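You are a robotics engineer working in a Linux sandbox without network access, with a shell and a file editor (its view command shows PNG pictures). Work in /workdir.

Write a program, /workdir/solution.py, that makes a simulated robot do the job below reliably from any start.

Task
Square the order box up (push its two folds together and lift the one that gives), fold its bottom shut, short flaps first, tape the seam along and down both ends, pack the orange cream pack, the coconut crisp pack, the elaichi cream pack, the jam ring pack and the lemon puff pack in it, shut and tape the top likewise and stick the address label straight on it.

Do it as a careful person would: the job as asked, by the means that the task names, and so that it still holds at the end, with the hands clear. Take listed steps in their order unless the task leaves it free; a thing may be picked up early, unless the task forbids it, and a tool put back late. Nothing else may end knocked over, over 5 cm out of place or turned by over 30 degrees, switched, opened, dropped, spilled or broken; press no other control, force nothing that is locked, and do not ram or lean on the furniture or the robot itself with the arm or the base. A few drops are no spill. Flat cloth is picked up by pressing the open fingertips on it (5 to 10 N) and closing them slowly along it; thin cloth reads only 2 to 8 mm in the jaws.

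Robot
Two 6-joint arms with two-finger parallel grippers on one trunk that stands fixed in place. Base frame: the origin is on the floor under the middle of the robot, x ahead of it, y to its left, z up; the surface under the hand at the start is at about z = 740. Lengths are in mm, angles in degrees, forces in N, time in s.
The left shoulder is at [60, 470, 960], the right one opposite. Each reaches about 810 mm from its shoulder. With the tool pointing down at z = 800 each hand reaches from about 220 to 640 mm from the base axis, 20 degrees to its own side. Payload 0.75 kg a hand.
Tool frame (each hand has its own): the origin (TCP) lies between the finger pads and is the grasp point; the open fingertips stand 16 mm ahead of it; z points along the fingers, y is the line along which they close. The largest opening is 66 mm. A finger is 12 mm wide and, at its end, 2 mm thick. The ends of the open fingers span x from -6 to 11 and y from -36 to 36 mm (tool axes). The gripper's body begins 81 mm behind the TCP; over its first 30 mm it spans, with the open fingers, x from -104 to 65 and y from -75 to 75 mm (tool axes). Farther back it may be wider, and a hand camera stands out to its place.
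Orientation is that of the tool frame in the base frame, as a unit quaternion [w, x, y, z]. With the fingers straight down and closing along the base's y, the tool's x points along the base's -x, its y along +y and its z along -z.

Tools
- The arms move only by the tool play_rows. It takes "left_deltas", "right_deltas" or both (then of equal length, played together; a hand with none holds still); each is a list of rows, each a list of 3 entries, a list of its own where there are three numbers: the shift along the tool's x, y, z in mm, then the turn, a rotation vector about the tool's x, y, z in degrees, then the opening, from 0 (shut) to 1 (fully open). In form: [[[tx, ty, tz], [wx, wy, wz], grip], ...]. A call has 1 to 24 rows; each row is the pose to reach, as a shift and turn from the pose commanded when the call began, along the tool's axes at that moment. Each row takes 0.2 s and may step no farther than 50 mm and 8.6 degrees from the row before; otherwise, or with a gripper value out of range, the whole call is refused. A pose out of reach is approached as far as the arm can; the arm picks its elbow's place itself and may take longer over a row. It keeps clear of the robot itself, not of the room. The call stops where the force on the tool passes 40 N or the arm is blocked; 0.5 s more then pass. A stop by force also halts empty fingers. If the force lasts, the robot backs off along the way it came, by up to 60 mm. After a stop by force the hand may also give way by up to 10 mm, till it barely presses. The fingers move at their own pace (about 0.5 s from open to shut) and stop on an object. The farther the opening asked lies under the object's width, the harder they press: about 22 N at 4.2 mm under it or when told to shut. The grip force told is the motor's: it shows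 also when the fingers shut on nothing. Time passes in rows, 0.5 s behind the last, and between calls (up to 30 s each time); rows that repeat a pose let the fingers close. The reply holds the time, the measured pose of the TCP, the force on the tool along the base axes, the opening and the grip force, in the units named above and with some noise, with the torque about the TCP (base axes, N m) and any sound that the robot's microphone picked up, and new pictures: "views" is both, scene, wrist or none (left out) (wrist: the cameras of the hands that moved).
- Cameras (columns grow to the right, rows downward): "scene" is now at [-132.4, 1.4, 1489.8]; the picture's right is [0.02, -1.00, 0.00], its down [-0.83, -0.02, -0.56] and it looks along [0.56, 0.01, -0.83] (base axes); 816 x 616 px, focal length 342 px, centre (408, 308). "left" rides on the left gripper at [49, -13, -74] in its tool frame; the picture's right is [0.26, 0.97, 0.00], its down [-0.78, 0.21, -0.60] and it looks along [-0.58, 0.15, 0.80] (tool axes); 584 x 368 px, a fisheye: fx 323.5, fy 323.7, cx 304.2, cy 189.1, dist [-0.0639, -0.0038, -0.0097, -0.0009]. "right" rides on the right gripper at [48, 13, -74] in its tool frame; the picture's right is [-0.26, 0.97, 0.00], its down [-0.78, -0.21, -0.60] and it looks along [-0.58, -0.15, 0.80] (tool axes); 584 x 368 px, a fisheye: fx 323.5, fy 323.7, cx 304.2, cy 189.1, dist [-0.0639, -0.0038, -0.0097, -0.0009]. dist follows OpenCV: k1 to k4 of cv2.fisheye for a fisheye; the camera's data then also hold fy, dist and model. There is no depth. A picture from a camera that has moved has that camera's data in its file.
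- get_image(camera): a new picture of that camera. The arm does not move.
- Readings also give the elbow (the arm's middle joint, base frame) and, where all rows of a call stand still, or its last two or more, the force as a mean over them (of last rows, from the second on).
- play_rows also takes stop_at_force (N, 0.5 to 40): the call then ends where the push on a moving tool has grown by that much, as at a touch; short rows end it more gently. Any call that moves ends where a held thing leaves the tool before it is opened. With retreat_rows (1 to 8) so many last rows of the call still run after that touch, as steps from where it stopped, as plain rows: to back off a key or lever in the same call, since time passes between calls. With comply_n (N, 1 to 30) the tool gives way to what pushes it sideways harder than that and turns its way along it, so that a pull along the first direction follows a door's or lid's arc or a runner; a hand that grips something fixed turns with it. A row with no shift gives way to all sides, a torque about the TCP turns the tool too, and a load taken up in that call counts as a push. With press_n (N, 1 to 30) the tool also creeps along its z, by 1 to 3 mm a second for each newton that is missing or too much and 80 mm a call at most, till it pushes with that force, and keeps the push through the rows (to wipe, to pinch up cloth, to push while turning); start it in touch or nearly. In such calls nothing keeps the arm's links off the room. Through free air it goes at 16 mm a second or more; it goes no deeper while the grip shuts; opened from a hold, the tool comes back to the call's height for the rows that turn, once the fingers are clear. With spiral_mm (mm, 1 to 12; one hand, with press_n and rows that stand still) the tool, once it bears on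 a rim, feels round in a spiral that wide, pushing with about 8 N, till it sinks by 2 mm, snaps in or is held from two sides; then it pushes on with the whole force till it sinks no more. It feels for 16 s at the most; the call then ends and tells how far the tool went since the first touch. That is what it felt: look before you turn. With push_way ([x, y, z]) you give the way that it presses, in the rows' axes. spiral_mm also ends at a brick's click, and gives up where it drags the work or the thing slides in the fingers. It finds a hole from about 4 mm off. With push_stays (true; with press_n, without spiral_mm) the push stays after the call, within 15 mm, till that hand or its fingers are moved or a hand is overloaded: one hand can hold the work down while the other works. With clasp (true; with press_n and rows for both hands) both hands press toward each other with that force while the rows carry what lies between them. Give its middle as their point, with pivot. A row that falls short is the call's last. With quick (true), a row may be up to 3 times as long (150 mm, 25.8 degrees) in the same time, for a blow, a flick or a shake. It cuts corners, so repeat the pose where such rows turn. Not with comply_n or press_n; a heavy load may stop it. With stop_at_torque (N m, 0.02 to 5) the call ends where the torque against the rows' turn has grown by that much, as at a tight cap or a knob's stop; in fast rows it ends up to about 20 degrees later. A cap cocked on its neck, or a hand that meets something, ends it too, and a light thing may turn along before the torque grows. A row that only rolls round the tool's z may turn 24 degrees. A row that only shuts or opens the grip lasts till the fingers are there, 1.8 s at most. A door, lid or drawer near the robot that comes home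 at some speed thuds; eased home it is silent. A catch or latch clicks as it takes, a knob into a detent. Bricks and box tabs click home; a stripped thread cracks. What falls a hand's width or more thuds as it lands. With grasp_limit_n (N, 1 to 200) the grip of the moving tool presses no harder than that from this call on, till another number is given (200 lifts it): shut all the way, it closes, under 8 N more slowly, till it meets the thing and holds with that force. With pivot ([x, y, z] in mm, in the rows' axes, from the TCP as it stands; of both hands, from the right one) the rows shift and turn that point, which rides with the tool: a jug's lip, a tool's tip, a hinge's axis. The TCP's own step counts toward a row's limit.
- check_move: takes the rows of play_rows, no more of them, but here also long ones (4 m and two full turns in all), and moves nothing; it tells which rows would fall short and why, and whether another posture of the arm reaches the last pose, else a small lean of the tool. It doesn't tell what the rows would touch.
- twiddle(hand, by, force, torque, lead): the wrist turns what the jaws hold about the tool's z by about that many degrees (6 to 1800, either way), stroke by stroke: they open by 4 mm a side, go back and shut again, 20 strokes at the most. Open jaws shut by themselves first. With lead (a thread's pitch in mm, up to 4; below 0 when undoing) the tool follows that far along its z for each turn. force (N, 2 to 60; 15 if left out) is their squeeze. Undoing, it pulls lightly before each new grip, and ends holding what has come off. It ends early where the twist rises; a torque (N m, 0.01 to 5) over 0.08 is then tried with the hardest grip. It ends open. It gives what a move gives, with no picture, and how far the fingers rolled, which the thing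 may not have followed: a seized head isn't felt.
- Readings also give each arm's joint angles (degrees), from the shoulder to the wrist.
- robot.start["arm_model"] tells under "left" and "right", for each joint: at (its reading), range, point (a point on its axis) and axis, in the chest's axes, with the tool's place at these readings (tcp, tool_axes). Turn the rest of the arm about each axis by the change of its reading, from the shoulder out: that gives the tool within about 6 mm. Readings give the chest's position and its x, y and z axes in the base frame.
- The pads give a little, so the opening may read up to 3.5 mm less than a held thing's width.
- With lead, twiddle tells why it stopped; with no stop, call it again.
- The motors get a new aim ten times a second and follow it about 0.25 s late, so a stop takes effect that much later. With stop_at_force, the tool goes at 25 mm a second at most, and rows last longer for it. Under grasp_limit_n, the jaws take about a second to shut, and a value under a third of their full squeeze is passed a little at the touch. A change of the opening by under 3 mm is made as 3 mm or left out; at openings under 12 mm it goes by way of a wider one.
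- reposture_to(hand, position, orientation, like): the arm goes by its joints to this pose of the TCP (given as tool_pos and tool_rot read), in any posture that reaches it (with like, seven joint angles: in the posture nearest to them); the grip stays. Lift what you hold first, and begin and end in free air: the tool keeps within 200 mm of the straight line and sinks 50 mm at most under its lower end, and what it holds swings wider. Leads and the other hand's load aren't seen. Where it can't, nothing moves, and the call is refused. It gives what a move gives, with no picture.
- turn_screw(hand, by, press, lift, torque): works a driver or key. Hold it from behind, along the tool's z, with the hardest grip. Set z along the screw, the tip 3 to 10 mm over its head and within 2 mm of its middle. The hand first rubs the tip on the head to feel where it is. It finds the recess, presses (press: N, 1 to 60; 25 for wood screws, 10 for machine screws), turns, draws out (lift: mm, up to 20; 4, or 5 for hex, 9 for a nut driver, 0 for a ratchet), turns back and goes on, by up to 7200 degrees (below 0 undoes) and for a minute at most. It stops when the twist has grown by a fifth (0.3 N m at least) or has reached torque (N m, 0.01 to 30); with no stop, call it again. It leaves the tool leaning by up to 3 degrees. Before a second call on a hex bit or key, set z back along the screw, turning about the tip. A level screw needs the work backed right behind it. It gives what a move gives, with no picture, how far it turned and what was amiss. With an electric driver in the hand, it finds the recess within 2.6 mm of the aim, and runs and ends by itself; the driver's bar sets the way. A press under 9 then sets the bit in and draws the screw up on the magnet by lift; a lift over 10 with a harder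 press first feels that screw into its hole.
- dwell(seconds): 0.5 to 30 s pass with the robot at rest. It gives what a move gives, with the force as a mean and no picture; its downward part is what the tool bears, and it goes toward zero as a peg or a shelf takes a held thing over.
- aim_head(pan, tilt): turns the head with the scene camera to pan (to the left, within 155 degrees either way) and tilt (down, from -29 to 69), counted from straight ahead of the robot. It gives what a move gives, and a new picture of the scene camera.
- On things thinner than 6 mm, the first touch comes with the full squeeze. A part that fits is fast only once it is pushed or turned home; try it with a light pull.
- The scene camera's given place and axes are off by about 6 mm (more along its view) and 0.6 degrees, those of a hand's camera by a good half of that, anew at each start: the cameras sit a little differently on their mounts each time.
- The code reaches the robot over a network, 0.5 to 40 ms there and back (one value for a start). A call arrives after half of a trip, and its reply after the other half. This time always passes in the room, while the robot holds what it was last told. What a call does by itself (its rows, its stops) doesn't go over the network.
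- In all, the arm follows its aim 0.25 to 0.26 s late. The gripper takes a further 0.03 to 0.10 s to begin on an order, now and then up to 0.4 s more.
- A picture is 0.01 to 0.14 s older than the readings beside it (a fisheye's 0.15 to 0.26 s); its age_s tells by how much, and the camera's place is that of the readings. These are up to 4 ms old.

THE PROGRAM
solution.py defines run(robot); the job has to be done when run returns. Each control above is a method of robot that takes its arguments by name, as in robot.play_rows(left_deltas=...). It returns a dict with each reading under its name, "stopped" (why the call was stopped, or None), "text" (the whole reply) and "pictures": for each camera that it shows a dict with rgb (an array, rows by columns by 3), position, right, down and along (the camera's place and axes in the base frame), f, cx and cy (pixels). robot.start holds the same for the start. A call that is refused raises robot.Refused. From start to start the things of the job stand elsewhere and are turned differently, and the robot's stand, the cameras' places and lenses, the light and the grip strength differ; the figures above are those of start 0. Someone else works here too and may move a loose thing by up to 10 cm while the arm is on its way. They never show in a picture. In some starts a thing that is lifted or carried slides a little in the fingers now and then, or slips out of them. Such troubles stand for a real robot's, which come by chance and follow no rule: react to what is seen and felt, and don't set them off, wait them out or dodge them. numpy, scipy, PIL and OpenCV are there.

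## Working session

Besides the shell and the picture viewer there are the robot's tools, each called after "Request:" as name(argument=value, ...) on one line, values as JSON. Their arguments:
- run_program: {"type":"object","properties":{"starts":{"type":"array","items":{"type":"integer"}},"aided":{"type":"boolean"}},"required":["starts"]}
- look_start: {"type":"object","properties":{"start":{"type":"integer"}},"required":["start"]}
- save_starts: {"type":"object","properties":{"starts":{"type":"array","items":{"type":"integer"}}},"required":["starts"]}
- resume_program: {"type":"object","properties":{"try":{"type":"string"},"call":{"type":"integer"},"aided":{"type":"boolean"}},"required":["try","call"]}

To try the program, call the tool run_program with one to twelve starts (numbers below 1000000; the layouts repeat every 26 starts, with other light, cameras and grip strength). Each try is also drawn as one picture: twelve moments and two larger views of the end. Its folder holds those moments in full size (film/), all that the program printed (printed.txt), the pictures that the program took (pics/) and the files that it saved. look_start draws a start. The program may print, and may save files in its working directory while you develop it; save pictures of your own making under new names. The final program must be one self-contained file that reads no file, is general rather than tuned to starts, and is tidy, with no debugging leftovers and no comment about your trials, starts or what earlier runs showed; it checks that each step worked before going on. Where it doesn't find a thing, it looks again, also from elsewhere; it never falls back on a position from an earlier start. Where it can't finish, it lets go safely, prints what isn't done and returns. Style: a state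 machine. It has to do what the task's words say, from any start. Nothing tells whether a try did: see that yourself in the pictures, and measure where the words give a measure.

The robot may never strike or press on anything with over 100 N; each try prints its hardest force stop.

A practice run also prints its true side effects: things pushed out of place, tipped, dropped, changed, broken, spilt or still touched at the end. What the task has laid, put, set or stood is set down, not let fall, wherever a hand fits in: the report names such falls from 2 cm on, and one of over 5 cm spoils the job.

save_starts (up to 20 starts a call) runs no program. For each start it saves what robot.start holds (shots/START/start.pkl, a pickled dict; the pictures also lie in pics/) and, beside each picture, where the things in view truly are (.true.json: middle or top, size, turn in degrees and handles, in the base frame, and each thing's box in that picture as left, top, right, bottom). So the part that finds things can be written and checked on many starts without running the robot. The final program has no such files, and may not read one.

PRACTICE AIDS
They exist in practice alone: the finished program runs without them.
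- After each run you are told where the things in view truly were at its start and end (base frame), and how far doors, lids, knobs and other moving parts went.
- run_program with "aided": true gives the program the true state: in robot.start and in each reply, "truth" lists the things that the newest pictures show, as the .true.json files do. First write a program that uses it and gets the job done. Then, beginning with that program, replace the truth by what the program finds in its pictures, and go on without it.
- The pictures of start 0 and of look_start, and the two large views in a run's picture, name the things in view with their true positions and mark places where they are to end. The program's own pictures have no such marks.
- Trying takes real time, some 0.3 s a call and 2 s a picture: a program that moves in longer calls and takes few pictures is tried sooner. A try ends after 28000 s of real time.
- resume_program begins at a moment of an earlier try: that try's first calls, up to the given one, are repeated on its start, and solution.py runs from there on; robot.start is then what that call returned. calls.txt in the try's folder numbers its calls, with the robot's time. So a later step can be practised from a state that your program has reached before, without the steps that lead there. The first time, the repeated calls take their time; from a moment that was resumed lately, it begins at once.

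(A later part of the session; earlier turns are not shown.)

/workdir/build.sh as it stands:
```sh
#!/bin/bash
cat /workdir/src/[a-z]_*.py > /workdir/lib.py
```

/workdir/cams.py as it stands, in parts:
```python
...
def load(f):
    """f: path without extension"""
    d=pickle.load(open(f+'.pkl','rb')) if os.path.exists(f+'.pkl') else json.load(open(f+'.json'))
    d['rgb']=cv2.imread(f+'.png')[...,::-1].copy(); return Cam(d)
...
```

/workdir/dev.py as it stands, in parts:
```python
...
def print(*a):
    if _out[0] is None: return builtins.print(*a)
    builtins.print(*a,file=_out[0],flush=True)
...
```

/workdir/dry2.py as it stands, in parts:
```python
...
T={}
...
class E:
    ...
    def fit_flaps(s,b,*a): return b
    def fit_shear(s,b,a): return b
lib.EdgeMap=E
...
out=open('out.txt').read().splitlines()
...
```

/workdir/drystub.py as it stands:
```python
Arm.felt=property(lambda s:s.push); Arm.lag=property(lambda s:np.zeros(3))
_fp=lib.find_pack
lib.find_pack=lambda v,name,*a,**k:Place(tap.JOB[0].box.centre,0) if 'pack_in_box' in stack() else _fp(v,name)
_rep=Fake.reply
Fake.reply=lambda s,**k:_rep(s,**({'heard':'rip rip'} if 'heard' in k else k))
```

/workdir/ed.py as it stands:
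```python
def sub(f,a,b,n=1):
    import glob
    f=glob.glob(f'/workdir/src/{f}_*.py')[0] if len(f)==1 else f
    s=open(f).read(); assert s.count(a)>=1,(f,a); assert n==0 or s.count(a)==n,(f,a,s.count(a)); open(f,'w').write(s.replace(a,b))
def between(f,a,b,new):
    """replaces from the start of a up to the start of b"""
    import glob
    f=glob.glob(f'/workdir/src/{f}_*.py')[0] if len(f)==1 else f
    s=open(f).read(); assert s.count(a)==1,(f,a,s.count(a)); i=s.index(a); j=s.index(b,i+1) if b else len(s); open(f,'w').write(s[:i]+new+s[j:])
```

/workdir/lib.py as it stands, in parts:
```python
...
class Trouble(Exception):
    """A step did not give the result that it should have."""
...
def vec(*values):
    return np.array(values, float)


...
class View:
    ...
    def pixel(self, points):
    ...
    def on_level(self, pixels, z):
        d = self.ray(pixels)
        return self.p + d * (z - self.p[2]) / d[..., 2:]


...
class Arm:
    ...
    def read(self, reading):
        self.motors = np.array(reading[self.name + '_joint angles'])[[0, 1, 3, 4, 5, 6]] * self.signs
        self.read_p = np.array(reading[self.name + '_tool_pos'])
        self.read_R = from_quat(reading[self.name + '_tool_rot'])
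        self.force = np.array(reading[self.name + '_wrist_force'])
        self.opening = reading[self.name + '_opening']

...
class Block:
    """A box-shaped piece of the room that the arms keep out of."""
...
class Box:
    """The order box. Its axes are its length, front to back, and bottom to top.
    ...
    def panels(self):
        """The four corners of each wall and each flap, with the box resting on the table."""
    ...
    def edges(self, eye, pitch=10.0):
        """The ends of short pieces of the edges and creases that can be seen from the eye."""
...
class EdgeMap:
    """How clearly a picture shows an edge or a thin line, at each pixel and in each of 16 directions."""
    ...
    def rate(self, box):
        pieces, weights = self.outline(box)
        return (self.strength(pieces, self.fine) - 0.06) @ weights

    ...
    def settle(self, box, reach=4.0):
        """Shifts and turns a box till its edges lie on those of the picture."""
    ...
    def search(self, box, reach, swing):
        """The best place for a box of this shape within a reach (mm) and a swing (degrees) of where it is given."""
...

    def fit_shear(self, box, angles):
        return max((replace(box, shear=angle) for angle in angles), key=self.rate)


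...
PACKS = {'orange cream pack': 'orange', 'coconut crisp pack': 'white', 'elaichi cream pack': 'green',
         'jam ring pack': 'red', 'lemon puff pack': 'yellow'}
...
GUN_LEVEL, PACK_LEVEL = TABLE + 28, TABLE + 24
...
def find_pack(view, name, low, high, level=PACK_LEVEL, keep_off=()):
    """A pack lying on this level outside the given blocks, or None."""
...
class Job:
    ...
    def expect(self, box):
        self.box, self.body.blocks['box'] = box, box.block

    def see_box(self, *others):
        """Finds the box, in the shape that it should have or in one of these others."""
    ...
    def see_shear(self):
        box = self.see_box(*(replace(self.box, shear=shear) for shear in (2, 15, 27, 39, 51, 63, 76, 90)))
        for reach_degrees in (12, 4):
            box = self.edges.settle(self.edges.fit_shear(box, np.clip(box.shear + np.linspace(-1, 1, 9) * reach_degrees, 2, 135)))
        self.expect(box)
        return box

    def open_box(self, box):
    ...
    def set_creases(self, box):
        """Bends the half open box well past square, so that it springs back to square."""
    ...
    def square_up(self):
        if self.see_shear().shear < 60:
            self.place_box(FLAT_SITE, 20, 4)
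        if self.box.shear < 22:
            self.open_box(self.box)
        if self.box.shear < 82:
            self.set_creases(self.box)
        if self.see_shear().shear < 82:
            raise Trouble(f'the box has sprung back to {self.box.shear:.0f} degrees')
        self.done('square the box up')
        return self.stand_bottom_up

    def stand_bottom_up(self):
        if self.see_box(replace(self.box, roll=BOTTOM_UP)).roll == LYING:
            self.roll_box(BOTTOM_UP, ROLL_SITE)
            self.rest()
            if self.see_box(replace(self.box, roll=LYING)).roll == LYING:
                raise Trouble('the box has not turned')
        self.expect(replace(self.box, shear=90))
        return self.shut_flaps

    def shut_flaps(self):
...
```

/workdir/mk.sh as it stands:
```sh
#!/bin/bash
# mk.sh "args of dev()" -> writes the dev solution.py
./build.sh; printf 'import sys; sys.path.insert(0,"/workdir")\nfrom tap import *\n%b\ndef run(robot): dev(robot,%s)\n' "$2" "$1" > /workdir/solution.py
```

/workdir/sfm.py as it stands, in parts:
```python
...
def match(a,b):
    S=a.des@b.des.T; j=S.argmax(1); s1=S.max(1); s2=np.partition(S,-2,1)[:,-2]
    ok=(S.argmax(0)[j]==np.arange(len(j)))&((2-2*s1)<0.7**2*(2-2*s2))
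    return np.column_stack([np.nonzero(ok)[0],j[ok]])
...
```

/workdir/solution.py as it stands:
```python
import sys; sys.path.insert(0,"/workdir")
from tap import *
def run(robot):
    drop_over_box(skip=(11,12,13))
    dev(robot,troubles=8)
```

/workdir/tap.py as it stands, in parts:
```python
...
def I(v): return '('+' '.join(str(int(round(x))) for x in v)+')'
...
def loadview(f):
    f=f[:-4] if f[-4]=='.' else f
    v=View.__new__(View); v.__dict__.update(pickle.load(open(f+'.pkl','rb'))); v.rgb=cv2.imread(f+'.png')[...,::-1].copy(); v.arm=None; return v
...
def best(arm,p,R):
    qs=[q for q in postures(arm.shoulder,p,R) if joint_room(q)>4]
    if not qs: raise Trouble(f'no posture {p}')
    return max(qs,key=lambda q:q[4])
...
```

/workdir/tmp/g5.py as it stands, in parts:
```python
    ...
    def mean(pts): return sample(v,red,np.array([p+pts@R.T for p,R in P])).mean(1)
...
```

View /workdir/tmp/m.png

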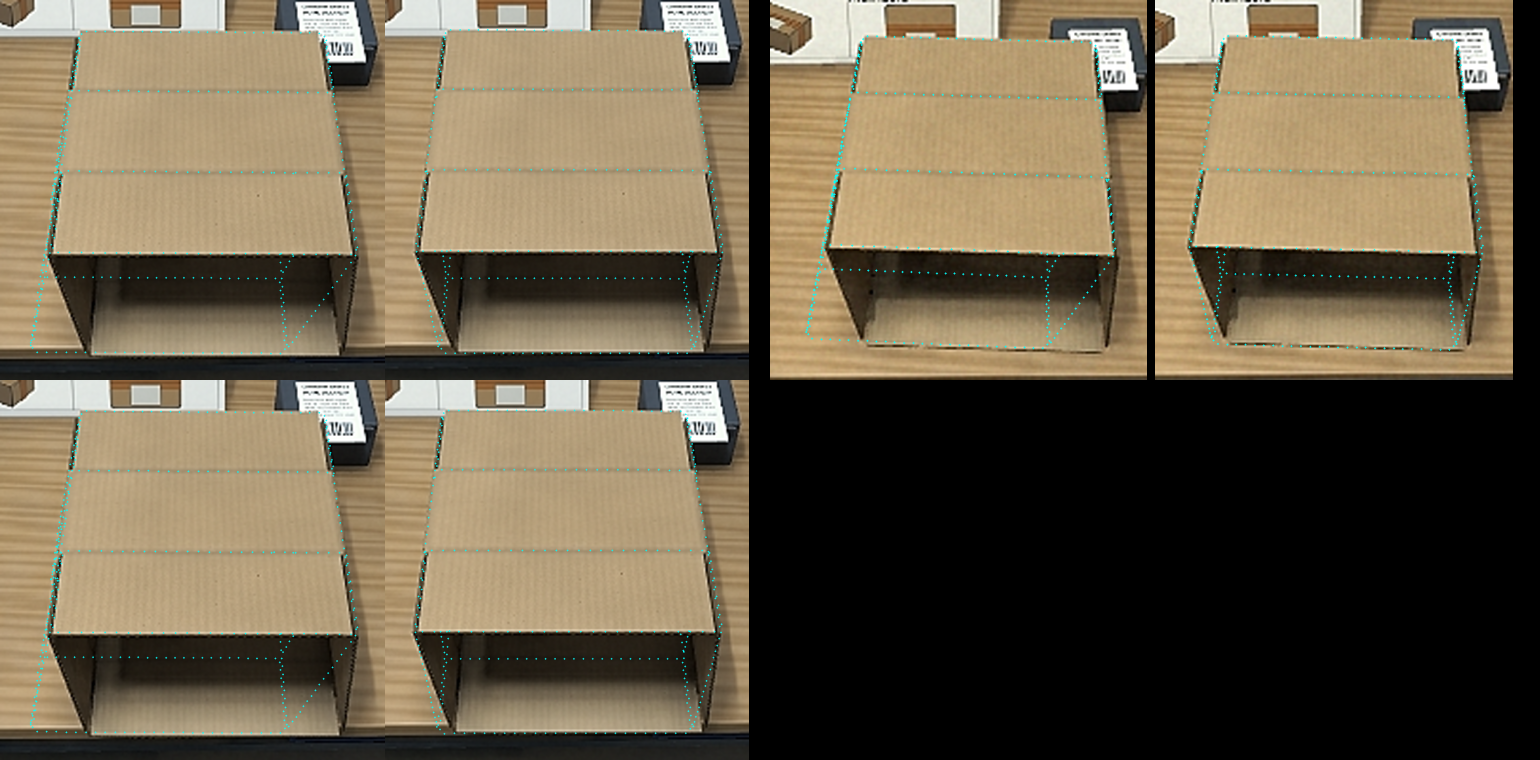

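```bash
cd /workdir; sed -n 1,92p src/e_box.py
```

```text
# ------------------------------------------------------------ seeing the box

UPRIGHT, LYING, BOTTOM_UP = 0, 90, 180
OPEN, SHUT = (0, 0, 0, 0), (90, 90, 90, 90)
FLAP = 91.0


@dataclass(frozen=True)
class Box:
    """The order box. Its axes are its length, front to back, and bottom to top.

    Walls and flaps are listed as front, left, back, right; a flap is open at 0 and shut at 90 degrees."""
    x: float
    y: float
    yaw: float
    roll: float = LYING
    shear: float = 90.0
    bottom: tuple = OPEN
    top: tuple = OPEN

    @cached_property
    def axes(self):
        return turn(Z * self.yaw) @ turn(X * self.roll)

    @cached_property
    def panels(self):
        """The four corners of each wall and each flap, with the box resting on the table."""
        side = vec(-cosd(self.shear), sind(self.shear), 0) * 180
        folds = [vec(-130, -90, 0), vec(130, -90, 0), vec(130, -90, 0) + side, vec(-130, -90, 0) + side]
        walls, flaps = [], []
        for i in range(4):
            out = np.cross(unit(folds[(i + 1) % 4] - folds[i]), Z)
            a, b = folds[i] + 2 * out, folds[(i + 1) % 4] + 2 * out
            half = Z * (49 if i % 2 else 53)
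            walls.append([a - half, b - half, b + half, a + half])
            for up, angle in ((-1, self.bottom[i]), (1, self.top[i])):
                reach = FLAP * (Z * up * cosd(angle) - out * sind(angle))
                flaps.append([a + up * half, a + up * half + reach, b + up * half + reach, b + up * half])
        corners = np.array(walls + flaps) @ self.axes.T
        return corners + vec(self.x, self.y, TABLE + 2 * (self.roll != BOTTOM_UP) - corners[..., 2].min())

    @property
    def centre(self):
        return self.panels[0].mean(0) + 92 * self.axes[:, 1]

    @property
    def level_axes(self):
        """The directions along and across the box on the table."""
        return turn(Z * self.yaw).T[:2]

    @property
    def end(self):
        """Which end is up."""
        return 'bottom' if self.roll == BOTTOM_UP else 'top'

    @property
    def flaps(self):
        """The angles of the upper flaps."""
        return getattr(self, self.end)

    @property
    def lid(self):
        """The middle of the upper face."""
        return self.centre + Z * (180 * sind(self.shear) - 87 if self.roll == LYING else 55)

    @property
    def block(self):
        axes = turn(Z * self.yaw)
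        corners = self.panels.reshape(-1, 3) @ axes
        return Block(axes @ (corners.min(0) + corners.max(0)) / 2, np.ptp(corners, axis=0) + 4, axes)

    @property
    def ajar(self):
        """The shapes of the box when its long flaps have sprung back, or one of them was missed."""
        return [replace(self, **{self.end: (front, 88, back, 88)}) for front, back in ((50, 50), (0, 50), (50, 0))]

    @property
    def site(self):
        return self.x, self.y, self.yaw

    def at(self, site, part=1.0):
        """The box after this part of the way to a site (x, y, yaw)."""
        return replace(self, x=self.x + (site[0] - self.x) * part, y=self.y + (site[1] - self.y) * part,
                       yaw=self.yaw + (site[2] - self.yaw) * part)

    def is_at(self, site, mm, degrees):
        return np.hypot(self.x - site[0], self.y - site[1]) < mm and abs(self.yaw - site[2]) < degrees

    def hides(self, eye, points):
        """Which points lie behind the card as seen from the eye."""
```

```bash
cd /workdir; cat > tmp/e1.py <<'E'
import sys; sys.path.insert(0,'/workdir')
from ed import *
sub('e',"""    def fit_shear(self, box, angles):
        return max((replace(box, shear=angle) for angle in angles), key=self.rate)
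""","""    def fit_shear(self, box):
        \"\"\"The shear that fits best. The upper wall shows most clearly, so it is kept where it is seen.\"\"\"
        def sheared(angle):
            middle = replace(box, shear=angle).panels[2].mean(0)
            shift = self.view.on_level(self.view.pixel(box.panels[2].mean(0)), middle[2]) - middle
            return self.settle(replace(box, x=box.x + shift[0], y=box.y + shift[1], shear=angle))

        return max(map(sheared, np.unique(np.clip(box.shear + np.arange(-24, 25, 2), 2, 135))), key=self.rate)
""")
sub('h',"""        box = self.see_box(*(replace(self.box, shear=shear) for shear in (2, 15, 27, 39, 51, 63, 76, 90)))
        for reach_degrees in (12, 4):
            box = self.edges.settle(self.edges.fit_shear(box, np.clip(box.shear + np.linspace(-1, 1, 9) * reach_degrees, 2, 135)))
        self.expect(box)
        return box
""","""        box = self.see_box(*(replace(self.box, shear=shear) for shear in (2, 15, 27, 39, 51, 63, 76, 90)))
        self.expect(self.edges.fit_shear(box))
        return self.box
""")
E
python tmp/e1.py; ./build.sh; cat > tmp/sh.py <<'E'
import sys; sys.path.insert(0,'/workdir')
from tap import *
import glob,re
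for f in sorted(glob.glob('runs/09[59]_start*/out.txt'))[int(sys.argv[1])::2]:
    run=os.path.dirname(f); L=open(f).read().split('\n'); s=run[5:]
    for i,l in enumerate(L):
        m=re.match(r'\s+(\d+) see_box \[(\S+) (\S+) yaw(\S+) r90 s(\d+)',l)
        if not m or 'see_shear' not in L[i+1]: continue
        v=loadview(f'{run}/p/{int(m[1]):03d}_scene'); e=EdgeMap(v); b=Box(float(m[2]),float(m[3]),float(m[4]),90,float(m[5]))
        t=time.time(); n=e.fit_shear(b); t=time.time()-t
        old=re.search(r' s(\d+)',L[i+1])[1]; T=re.search(r'T\[(\S+) (\S+) .* s(\d+)',l)
        s+=f' | {old}>{n.shear:.0f} dy{n.y-b.y:.0f} +{e.rate(n)-e.rate(b):.0f}'+(f' T{T[3]}' if T else '')
    print(s,f'{t:.1f}s')
E
python tmp/sh.py 0 > tmp/f0.txt & python tmp/sh.py 1 > tmp/f1.txt; wait; sort tmp/f0.txt tmp/f1.txt
```

```text
095_start0 | 2>4 dy0 +1 | 2>2 dy0 +-0 T2 | 39>39 dy0 +0 T39 | 90>96 dy-16 +25 1.3s
095_start10 | 2>2 dy0 +-0 | 2>2 dy0 +-0 T2 | 39>41 dy-2 +0 T40 | 90>96 dy-16 +36 1.4s
095_start11 | 2>2 dy0 +-0 | 2>2 dy0 +-0 T2 | 39>39 dy0 +-0 T40 | 90>96 dy-15 +27 T90 1.6s
095_start12 | 2>2 dy0 +-0 | 2>2 dy0 +0 T2 | 39>41 dy-2 +1 T40 | 90>96 dy-16 +26 1.4s
095_start13 | 2>2 dy0 +0 | 2>2 dy0 +-0 T2 | 39>39 dy-0 +0 T39 | 90>96 dy-16 +33 T90 1.4s
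095_start14 | 2>2 dy0 +0 | 2>2 dy0 +0 T2 | 39>41 dy-1 +6 T40 | 90>96 dy-17 +38 1.6s
095_start15 | 2>2 dy-0 +0 | 2>2 dy-0 +0 T2 | 39>41 dy-1 +11 T41 | 90>96 dy-16 +33 1.5s
095_start16 | 2>2 dy-0 +0 | 2>2 dy0 +0 T2 | 39>39 dy-0 +-1 T40 | 90>96 dy-16 +30 T90 1.5s
095_start17 | 2>2 dy-0 +0 | 2>2 dy-0 +-0 T2 | 39>39 dy-0 +0 T39 | 90>96 dy-16 +22 T90 1.5s
095_start2 | 2>2 dy-0 +0 | 2>2 dy-0 +0 T2 | 39>39 dy-0 +0 T40 | 90>94 dy-11 +31 1.3s
095_start4 | 2>2 dy0 +-0 | 2>2 dy0 +0 T2 | 39>39 dy-0 +-0 T39 | 90>94 dy-9 +14 1.5s
095_start5 | 2>2 dy0 +0 | 2>2 dy-0 +0 T2 | 39>39 dy0 +0 T40 | 90>96 dy-17 +34 T90 1.5s
099_start0 | 2>4 dy0 +2 | 2>2 dy-0 +0 T2 | 39>39 dy-0 +-0 T39 | 91>96 dy-15 +23 1.4s
099_start1 | 2>2 dy-0 +0 | 2>2 dy-0 +-0 T2 | 39>39 dy0 +0 T39 | 90>94 dy-12 +26 T90 1.5s
099_start10 | 2>2 dy0 +-0 | 2>2 dy0 +-0 T2 | 39>39 dy-0 +-0 T40 | 76>96 dy-58 +39 | 90>94 dy-12 +40 | 90>94 dy-11 +40 1.5s
099_start11 | 2>2 dy0 +-0 | 2>2 dy0 +0 T2 | 39>39 dy0 +-2 T40 | 76>96 dy-61 +30 | 76>96 dy-61 +33 | 90>96 dy-16 +34 | 91>96 dy-15 +32 1.6s
099_start12 | 2>2 dy0 +0 | 2>2 dy0 +0 T2 | 39>41 dy-1 +0 T40 | 90>96 dy-17 +27 1.5s
099_start13 | 2>2 dy0 +0 | 2>2 dy0 +0 T2 | 39>39 dy0 +-0 T39 | 90>94 dy-13 +28 1.5s
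099_start19 | 2>2 dy0 +1 | 2>2 dy0 +0 T2 | 39>39 dy0 +0 T39 | 90>96 dy-17 +19 T90 1.6s
099_start3 | 2>2 dy-0 +-0 | 2>2 dy0 +0 T2 | 39>39 dy-0 +0 T40 | 90>96 dy-17 +30 T90 1.5s
099_start4 | 2>2 dy0 +0 | 2>2 dy-0 +-0 T2 | 39>41 dy-2 +3 T40 | 90>94 dy-9 +14 1.5s
099_start5 | 2>2 dy0 +-0 | 2>2 dy0 +0 T2 | 39>41 dy-2 +3 T40 | 90>96 dy-16 +34 1.5s
099_start6 | 2>2 dy-0 +0 | 2>2 dy-0 +0 T2 | 39>41 dy-1 +8 T41 | 90>96 dy-16 +24 T90 1.6s
099_start8 | 2>2 dy-0 +-0 | 2>2 dy0 +-0 T2 | 39>39 dy0 +0 T39 | 90>96 dy-16 +27 1.7s
```

```bash
cd /workdir; grep -n -A22 "def drop_over_box" tap.py | cut -c1-220; for s in 0 1 3 6 8 10; do echo "--- $s"; grep -h "DROP\|drop\|closely\|lift_pack" runs/099_start$s/out.txt | awk '/closely/&&!d{print; d=1}' | cut -c1-140; done; ls runs/099_start3
```

```text
297:def drop_over_box(skip=()):
298-    """dev only: one pack of a job is let go over the open box"""
299-    S=int(os.getcwd().split('start')[-1]); rnd=np.random.default_rng(S+int(os.getcwd().split('/')[-1][:3])); which=[int(rnd.integers(1,6)) if S not in skip else -1]
300-    ap=Job.approach
301-    def approach(s,routes):
302-        ap(s,routes); arm=s.left
303-        if arm.holds=='pack' and len(s.packs)==which[0]:
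304-            which[0]=-1; p,R=arm.goal; al,ac=s.box.level_axes; off=al*rnd.choice([0,0,40,80,110])+ac*rnd.uniform(-20,20)
305-            s.body.go(arm,(p+off,turn(Z*rnd.uniform(-20,20)*(off@al>1))@R))
306-            rows=[[[0,0,0],[0,0,0],v] for v in (min(1,(arm.opening+6)/66),)*3+(arm.grip,)*4]
307-            s.body.call('play_rows',left_deltas=rows); say('  !! DROP',s.body.robot.n,next(iter(s.packs)),I(off),tthing(s,next(iter(s.packs))),tbox(s)); raise Trouble('dropped on purpose')
308-    Job.approach=approach
--- 0
    491 closely orange cream pack (394 32 764) 2 T(393 32 769) yaw2.0 tilt90
--- 1
    527 closely coconut crisp pack (358 49 764) -4 T(366 49 767) yaw-4.0 tilt90
--- 3
    670 closely elaichi cream pack (454 381 764) 86 T(450 383 766) yaw-93.0 tilt0
--- 6
    616 closely jam ring pack (383 117 764) 14 T(386 114 769) yaw14.0 tilt0
--- 8
    629 closely lemon puff pack (380 131 764) 1 T(384 131 770) yaw1.0 tilt0
--- 10
    576 closely elaichi cream pack (378 88 764) 6 T(377 86 770) yaw6.0 tilt1
calls.log
calls.txt
film
film.png
log.pkl
out.txt
p
pics
printed.txt
snap
solution.py
```

```bash
cd /workdir; for s in 0 1 3 6 8 10; do echo "--- $s"; grep -h "DROP\|!! [0-9]\|placed" runs/099_start$s/out.txt | cut -c1-150 | grep -v "has been moved"; done
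```

```text
--- 0
  !! DROP 469 orange cream pack (-4 40 0) (393 32 769) yaw2.0 tilt90 [381.0 34.9 yaw91.3 r0 s92 b(90 90 90 90) t(0 0 1 0)]
  !! 469 pack: dropped on purpose
    484 placed orange cream pack (-7 -13) tw-2 (398 32 789) T(393 32 769) yaw2.0 tilt90
    553 placed orange cream pack (-52 -6) tw-1 (391 -13 770) T(390 -10 772) yaw1.0 tilt90
    590 placed coconut crisp pack (-48 -10) tw0 (396 -8 770) T(397 -7 771) yaw2.0 tilt1
    626 placed elaichi cream pack (15 -11) tw0 (395 55 766) T(395 55 767) yaw2.0 tilt1
    662 placed jam ring pack (-49 -10) tw1 (396 -9 814) T(395 -7 815) yaw2.0 tilt1
    696 placed lemon puff pack (14 -12) tw1 (397 54 810) T(396 52 811) yaw2.0 tilt1
  !! 895 Tape is missing: up first end
  !! 1167 The box is packed, taped and labelled.
--- 1
    476 placed orange cream pack (-49 -9) tw1 (395 -10 770) T(393 -8 769) yaw2.0 tilt0
  !! DROP 505 coconut crisp pack (-6 110 0) (366 49 767) yaw-4.0 tilt90 [382.0 36.4 yaw91.7 r0 s92 b(90 90 90 90) t(0 -1 1 0)]
  !! 505 pack: dropped on purpose
    520 placed coconut crisp pack (8 30) tw-6 (354 46 789) T(366 49 767) yaw-4.0 tilt90
    619 placed coconut crisp pack (-50 2) tw-0 (383 -12 770) T(387 -10 771) yaw-178.0 tilt90
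    654 placed elaichi cream pack (15 -9) tw1 (393 53 766) T(392 54 765) yaw2.0 tilt0
    690 placed jam ring pack (-50 -11) tw1 (396 -11 814) T(397 -8 816) yaw2.0 tilt0
    725 placed lemon puff pack (13 -8) tw1 (392 51 810) T(392 52 809) yaw2.0 tilt0
  !! 1059 The box is packed, taped and labelled.
--- 3
  !! 93 park_gun: stopped (right hand): the held thing left the tool
  !! 120 park_gun: stopped (right hand): the held thing left the tool
  !! 149 park_gun: stopped (right hand): the held thing left the tool
  !! 371 tape_seam: stopped (right hand): the held thing left the tool
    599 placed orange cream pack (-50 -11) tw0 (396 -10 770) T(392 -5 769) yaw2.0 tilt0
    636 placed coconut crisp pack (-50 -15) tw-1 (399 -10 770) T(393 -5 769) yaw2.0 tilt0
  !! DROP 693 elaichi cream pack (-3 0 0) (387 60 766) yaw2.0 tilt0 [380.5 39.0 yaw92.0 r0 s92 b(90 90 90 90) t(0 0 1 0)]
  !! 693 pack: dropped on purpose
    709 placed elaichi cream pack (15 -11) tw0 (394 54 789) T(387 60 766) yaw2.0 tilt0
  !! 726 pack: stopped in row 5 (left hand): the held thing left the tool
    741 placed elaichi cream pack (15 -8) tw1 (391 55 789) T(385 61 766) yaw2.0 tilt0
    812 placed elaichi cream pack (15 -11) tw0 (394 54 766) T(391 58 765) yaw2.0 tilt0
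    848 placed jam ring pack (-49 -10) tw1 (395 -10 814) T(394 -4 813) yaw2.0 tilt0
    883 placed lemon puff pack (12 -9) tw1 (392 51 810) T(390 55 809) yaw1.0 tilt0
  !! 1213 The box is packed, taped and labelled.
--- 6
    493 placed orange cream pack (-49 -9) tw1 (394 -11 770) T(395 -13 769) yaw1.0 tilt0
    528 placed coconut crisp pack (-50 -13) tw-1 (397 -11 770) T(398 -13 769) yaw1.0 tilt0
    564 placed elaichi cream pack (15 -8) tw1 (392 54 766) T(395 50 766) yaw3.0 tilt0
  !! DROP 594 jam ring pack (-20 80 0) (386 114 769) yaw14.0 tilt0 [385.0 34.1 yaw90.4 r0 s92 b(90 90 90 90) t(0 0 1 0)]
  !! 594 pack: dropped on purpose
    609 placed jam ring pack (75 -1) tw13 (384 114 789) T(386 114 769) yaw14.0 tilt0
    680 placed jam ring pack (-50 -8) tw1 (393 -11 814) T(397 -13 813) yaw1.0 tilt0
    716 placed lemon puff pack (12 -8) tw2 (392 51 810) T(395 47 809) yaw2.0 tilt0
  !! 1051 The box is packed, taped and labelled.
--- 8
    474 placed orange cream pack (-49 -9) tw2 (387 -9 770) T(388 -9 769) yaw2.0 tilt0
    509 placed coconut crisp pack (-49 -13) tw-0 (391 -9 770) T(391 -9 769) yaw1.0 tilt0
    544 placed elaichi cream pack (17 -8) tw0 (385 57 766) T(385 55 766) yaw1.0 tilt0
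    579 placed jam ring pack (-50 -7) tw1 (385 -10 814) T(388 -10 813) yaw1.0 tilt0
  !! DROP 607 lemon puff pack (-1 80 0) (384 131 770) yaw1.0 tilt0 [379.7 34.0 yaw91.3 r0 s92 b(90 90 90 90) t(0 0 1 0)]
  !! 607 pack: dropped on purpose
    622 placed lemon puff pack (89 -5) tw0 (382 129 789) T(384 131 770) yaw1.0 tilt0
  !! 640 pack: a hand fell short of its path
    656 placed lemon puff pack (90 -8) tw0 (384 130 789) T(386 133 769) yaw1.0 tilt0
  !! 674 pack: stopped in row 4 (left hand): the held thing left the tool
    690 placed lemon puff pack (94 -10) tw-0 (385 134 789) T(387 137 769) yaw0.0 tilt0
  !! 708 pack: stopped in row 4 (left hand): the held thing left the tool
    724 placed lemon puff pack (98 -8) tw-2 (382 138 789) T(387 141 769) yaw-1.0 tilt0
  !! 742 pack: stopped in row 4 (left hand): the held thing left the tool
    758 placed lemon puff pack (100 -12) tw-2 (387 140 789) T(388 144 769) yaw-1.0 tilt0
    831 placed lemon puff pack (14 -6) tw1 (382 54 810) T(385 52 809) yaw2.0 tilt0
  !! 1162 The box is packed, taped and labelled.
--- 10
  !! 177 square_up: the box has sprung back to 76 degrees
    487 placed orange cream pack (-51 -12) tw1 (393 -12 770) T(390 -12 769) yaw1.0 tilt0
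    524 placed coconut crisp pack (-49 -10) tw-1 (390 -8 770) T(391 -8 769) yaw2.0 tilt0
  !! DROP 554 elaichi cream pack (-14 40 0) (377 86 770) yaw6.0 tilt1 [378.9 34.2 yaw91.1 r0 s92 b(90 90 89 90) t(0 0 1 0)]
  !! 554 pack: dropped on purpose
    569 placed elaichi cream pack (47 4) tw4 (378 86 789) T(377 86 770) yaw6.0 tilt1
    641 placed elaichi cream pack (15 -10) tw0 (393 56 766) T(390 54 766) yaw0.0 tilt1
    677 placed jam ring pack (-50 -9) tw1 (392 -9 814) T(392 -10 814) yaw1.0 tilt1
    712 placed lemon puff pack (12 -8) tw1 (391 53 810) T(389 50 810) yaw1.0 tilt1
  !! 1044 The box is packed, taped and labelled.
```

```bash
cd /workdir; cat > tmp/e1.py <<'E'
import sys; sys.path.insert(0,'/workdir')
from ed import *
sub('h',"""        if self.box.shear < 82:
            self.set_creases(self.box)
        if self.see_shear().shear < 82:
            raise Trouble(f'the box has sprung back to {self.box.shear:.0f} degrees')
""","""        if self.box.shear < 85:
            self.set_creases(self.box)
        if self.see_shear().shear < 85:
            raise Trouble(f'the box has sprung back to {self.box.shear:.0f} degrees')
        self.expect(self.edges.search(replace(self.box, shear=90), 32, 3))
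""")
sub('h',"""        self.expect(replace(self.box, shear=90))
        return self.shut_flaps
""","""        return self.shut_flaps
""")
E
python tmp/e1.py; ./mk.sh "troubles=10"; cat solution.py; Q=1 python dry2.py 2 | grep -v LOW | tail -5 | cut -c1-200; cat > tmp/pk.py <<'E'
import sys; sys.path.insert(0,'/workdir')
from tap import *
S=pickle.load(open('tmp/scenes.pkl','rb'))
for k,f in sorted(S.items()):
    v=loadview(f); T=v.truth; out=[]
    for n in PACKS:
        keep=[v.box.block, Block(vec(*T['address label']['centre'])+vec(14,0,-37),(145,110,76))] if 'centre' in T['address label'] else [v.box.block]
        r=find_pack(v,n,(210,-300),(800,700),PACK_LEVEL,keep) if 'coco' in n else None
        if r: out.append(I(r.p-T[n]['centre']))
    print(k,out,end='; ')
E
python tmp/pk.py
```

```text
import sys; sys.path.insert(0,"/workdir")
from tap import *

def run(robot): dev(robot,troubles=10)
TypeError: E.fit_shear() missing 1 required positional argument: 'a'
END 111 t=160 real=0
0 ['(5 1 -2)']; 1 ['(7 0 -2)']; 2 ['(2 -1 -2)']; 3 ['(11 -5 -2)']; 4 ['(-2 8 -2)']; 5 ['(8 1 -2)']; 6 ['(2 5 -2)']; 7 ['(10 -1 -2)']; 8 ['(1 3 -2)']; 9 ['(6 -1 -2)']; 10 ['(5 2 -2)']; 11 ['(4 3 -2)']; 12 ['(4 -1 -2)']; 13 ['(-8 2 -2)']; 14 ['(6 6 -2)']; 15 ['(8 -5 -2)']; 16 ['(7 0 -2)']; 17 ['(2 -1 -2)']; 18 ['(11 -5 -2)']; 19 ['(8 0 -2)']; 
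```

```bash
cd /workdir; grep -n "fit_shear" dry2.py | cut -c1-200; sed -i 's/def fit_shear(s,b,a)/def fit_shear(s,b)/' dry2.py; grep -n "fit_shear" dry2.py | cut -c1-200;  Q=1 python dry2.py 2 | grep -v LOW | tail -3 | cut -c1-200
```

```text
76:    def fit_shear(s,b,a): return b
76:    def fit_shear(s,b): return b
The box is packed, taped and labelled.
  !! 919 The box is packed, taped and labelled.
END 919 t=1819 real=9
```

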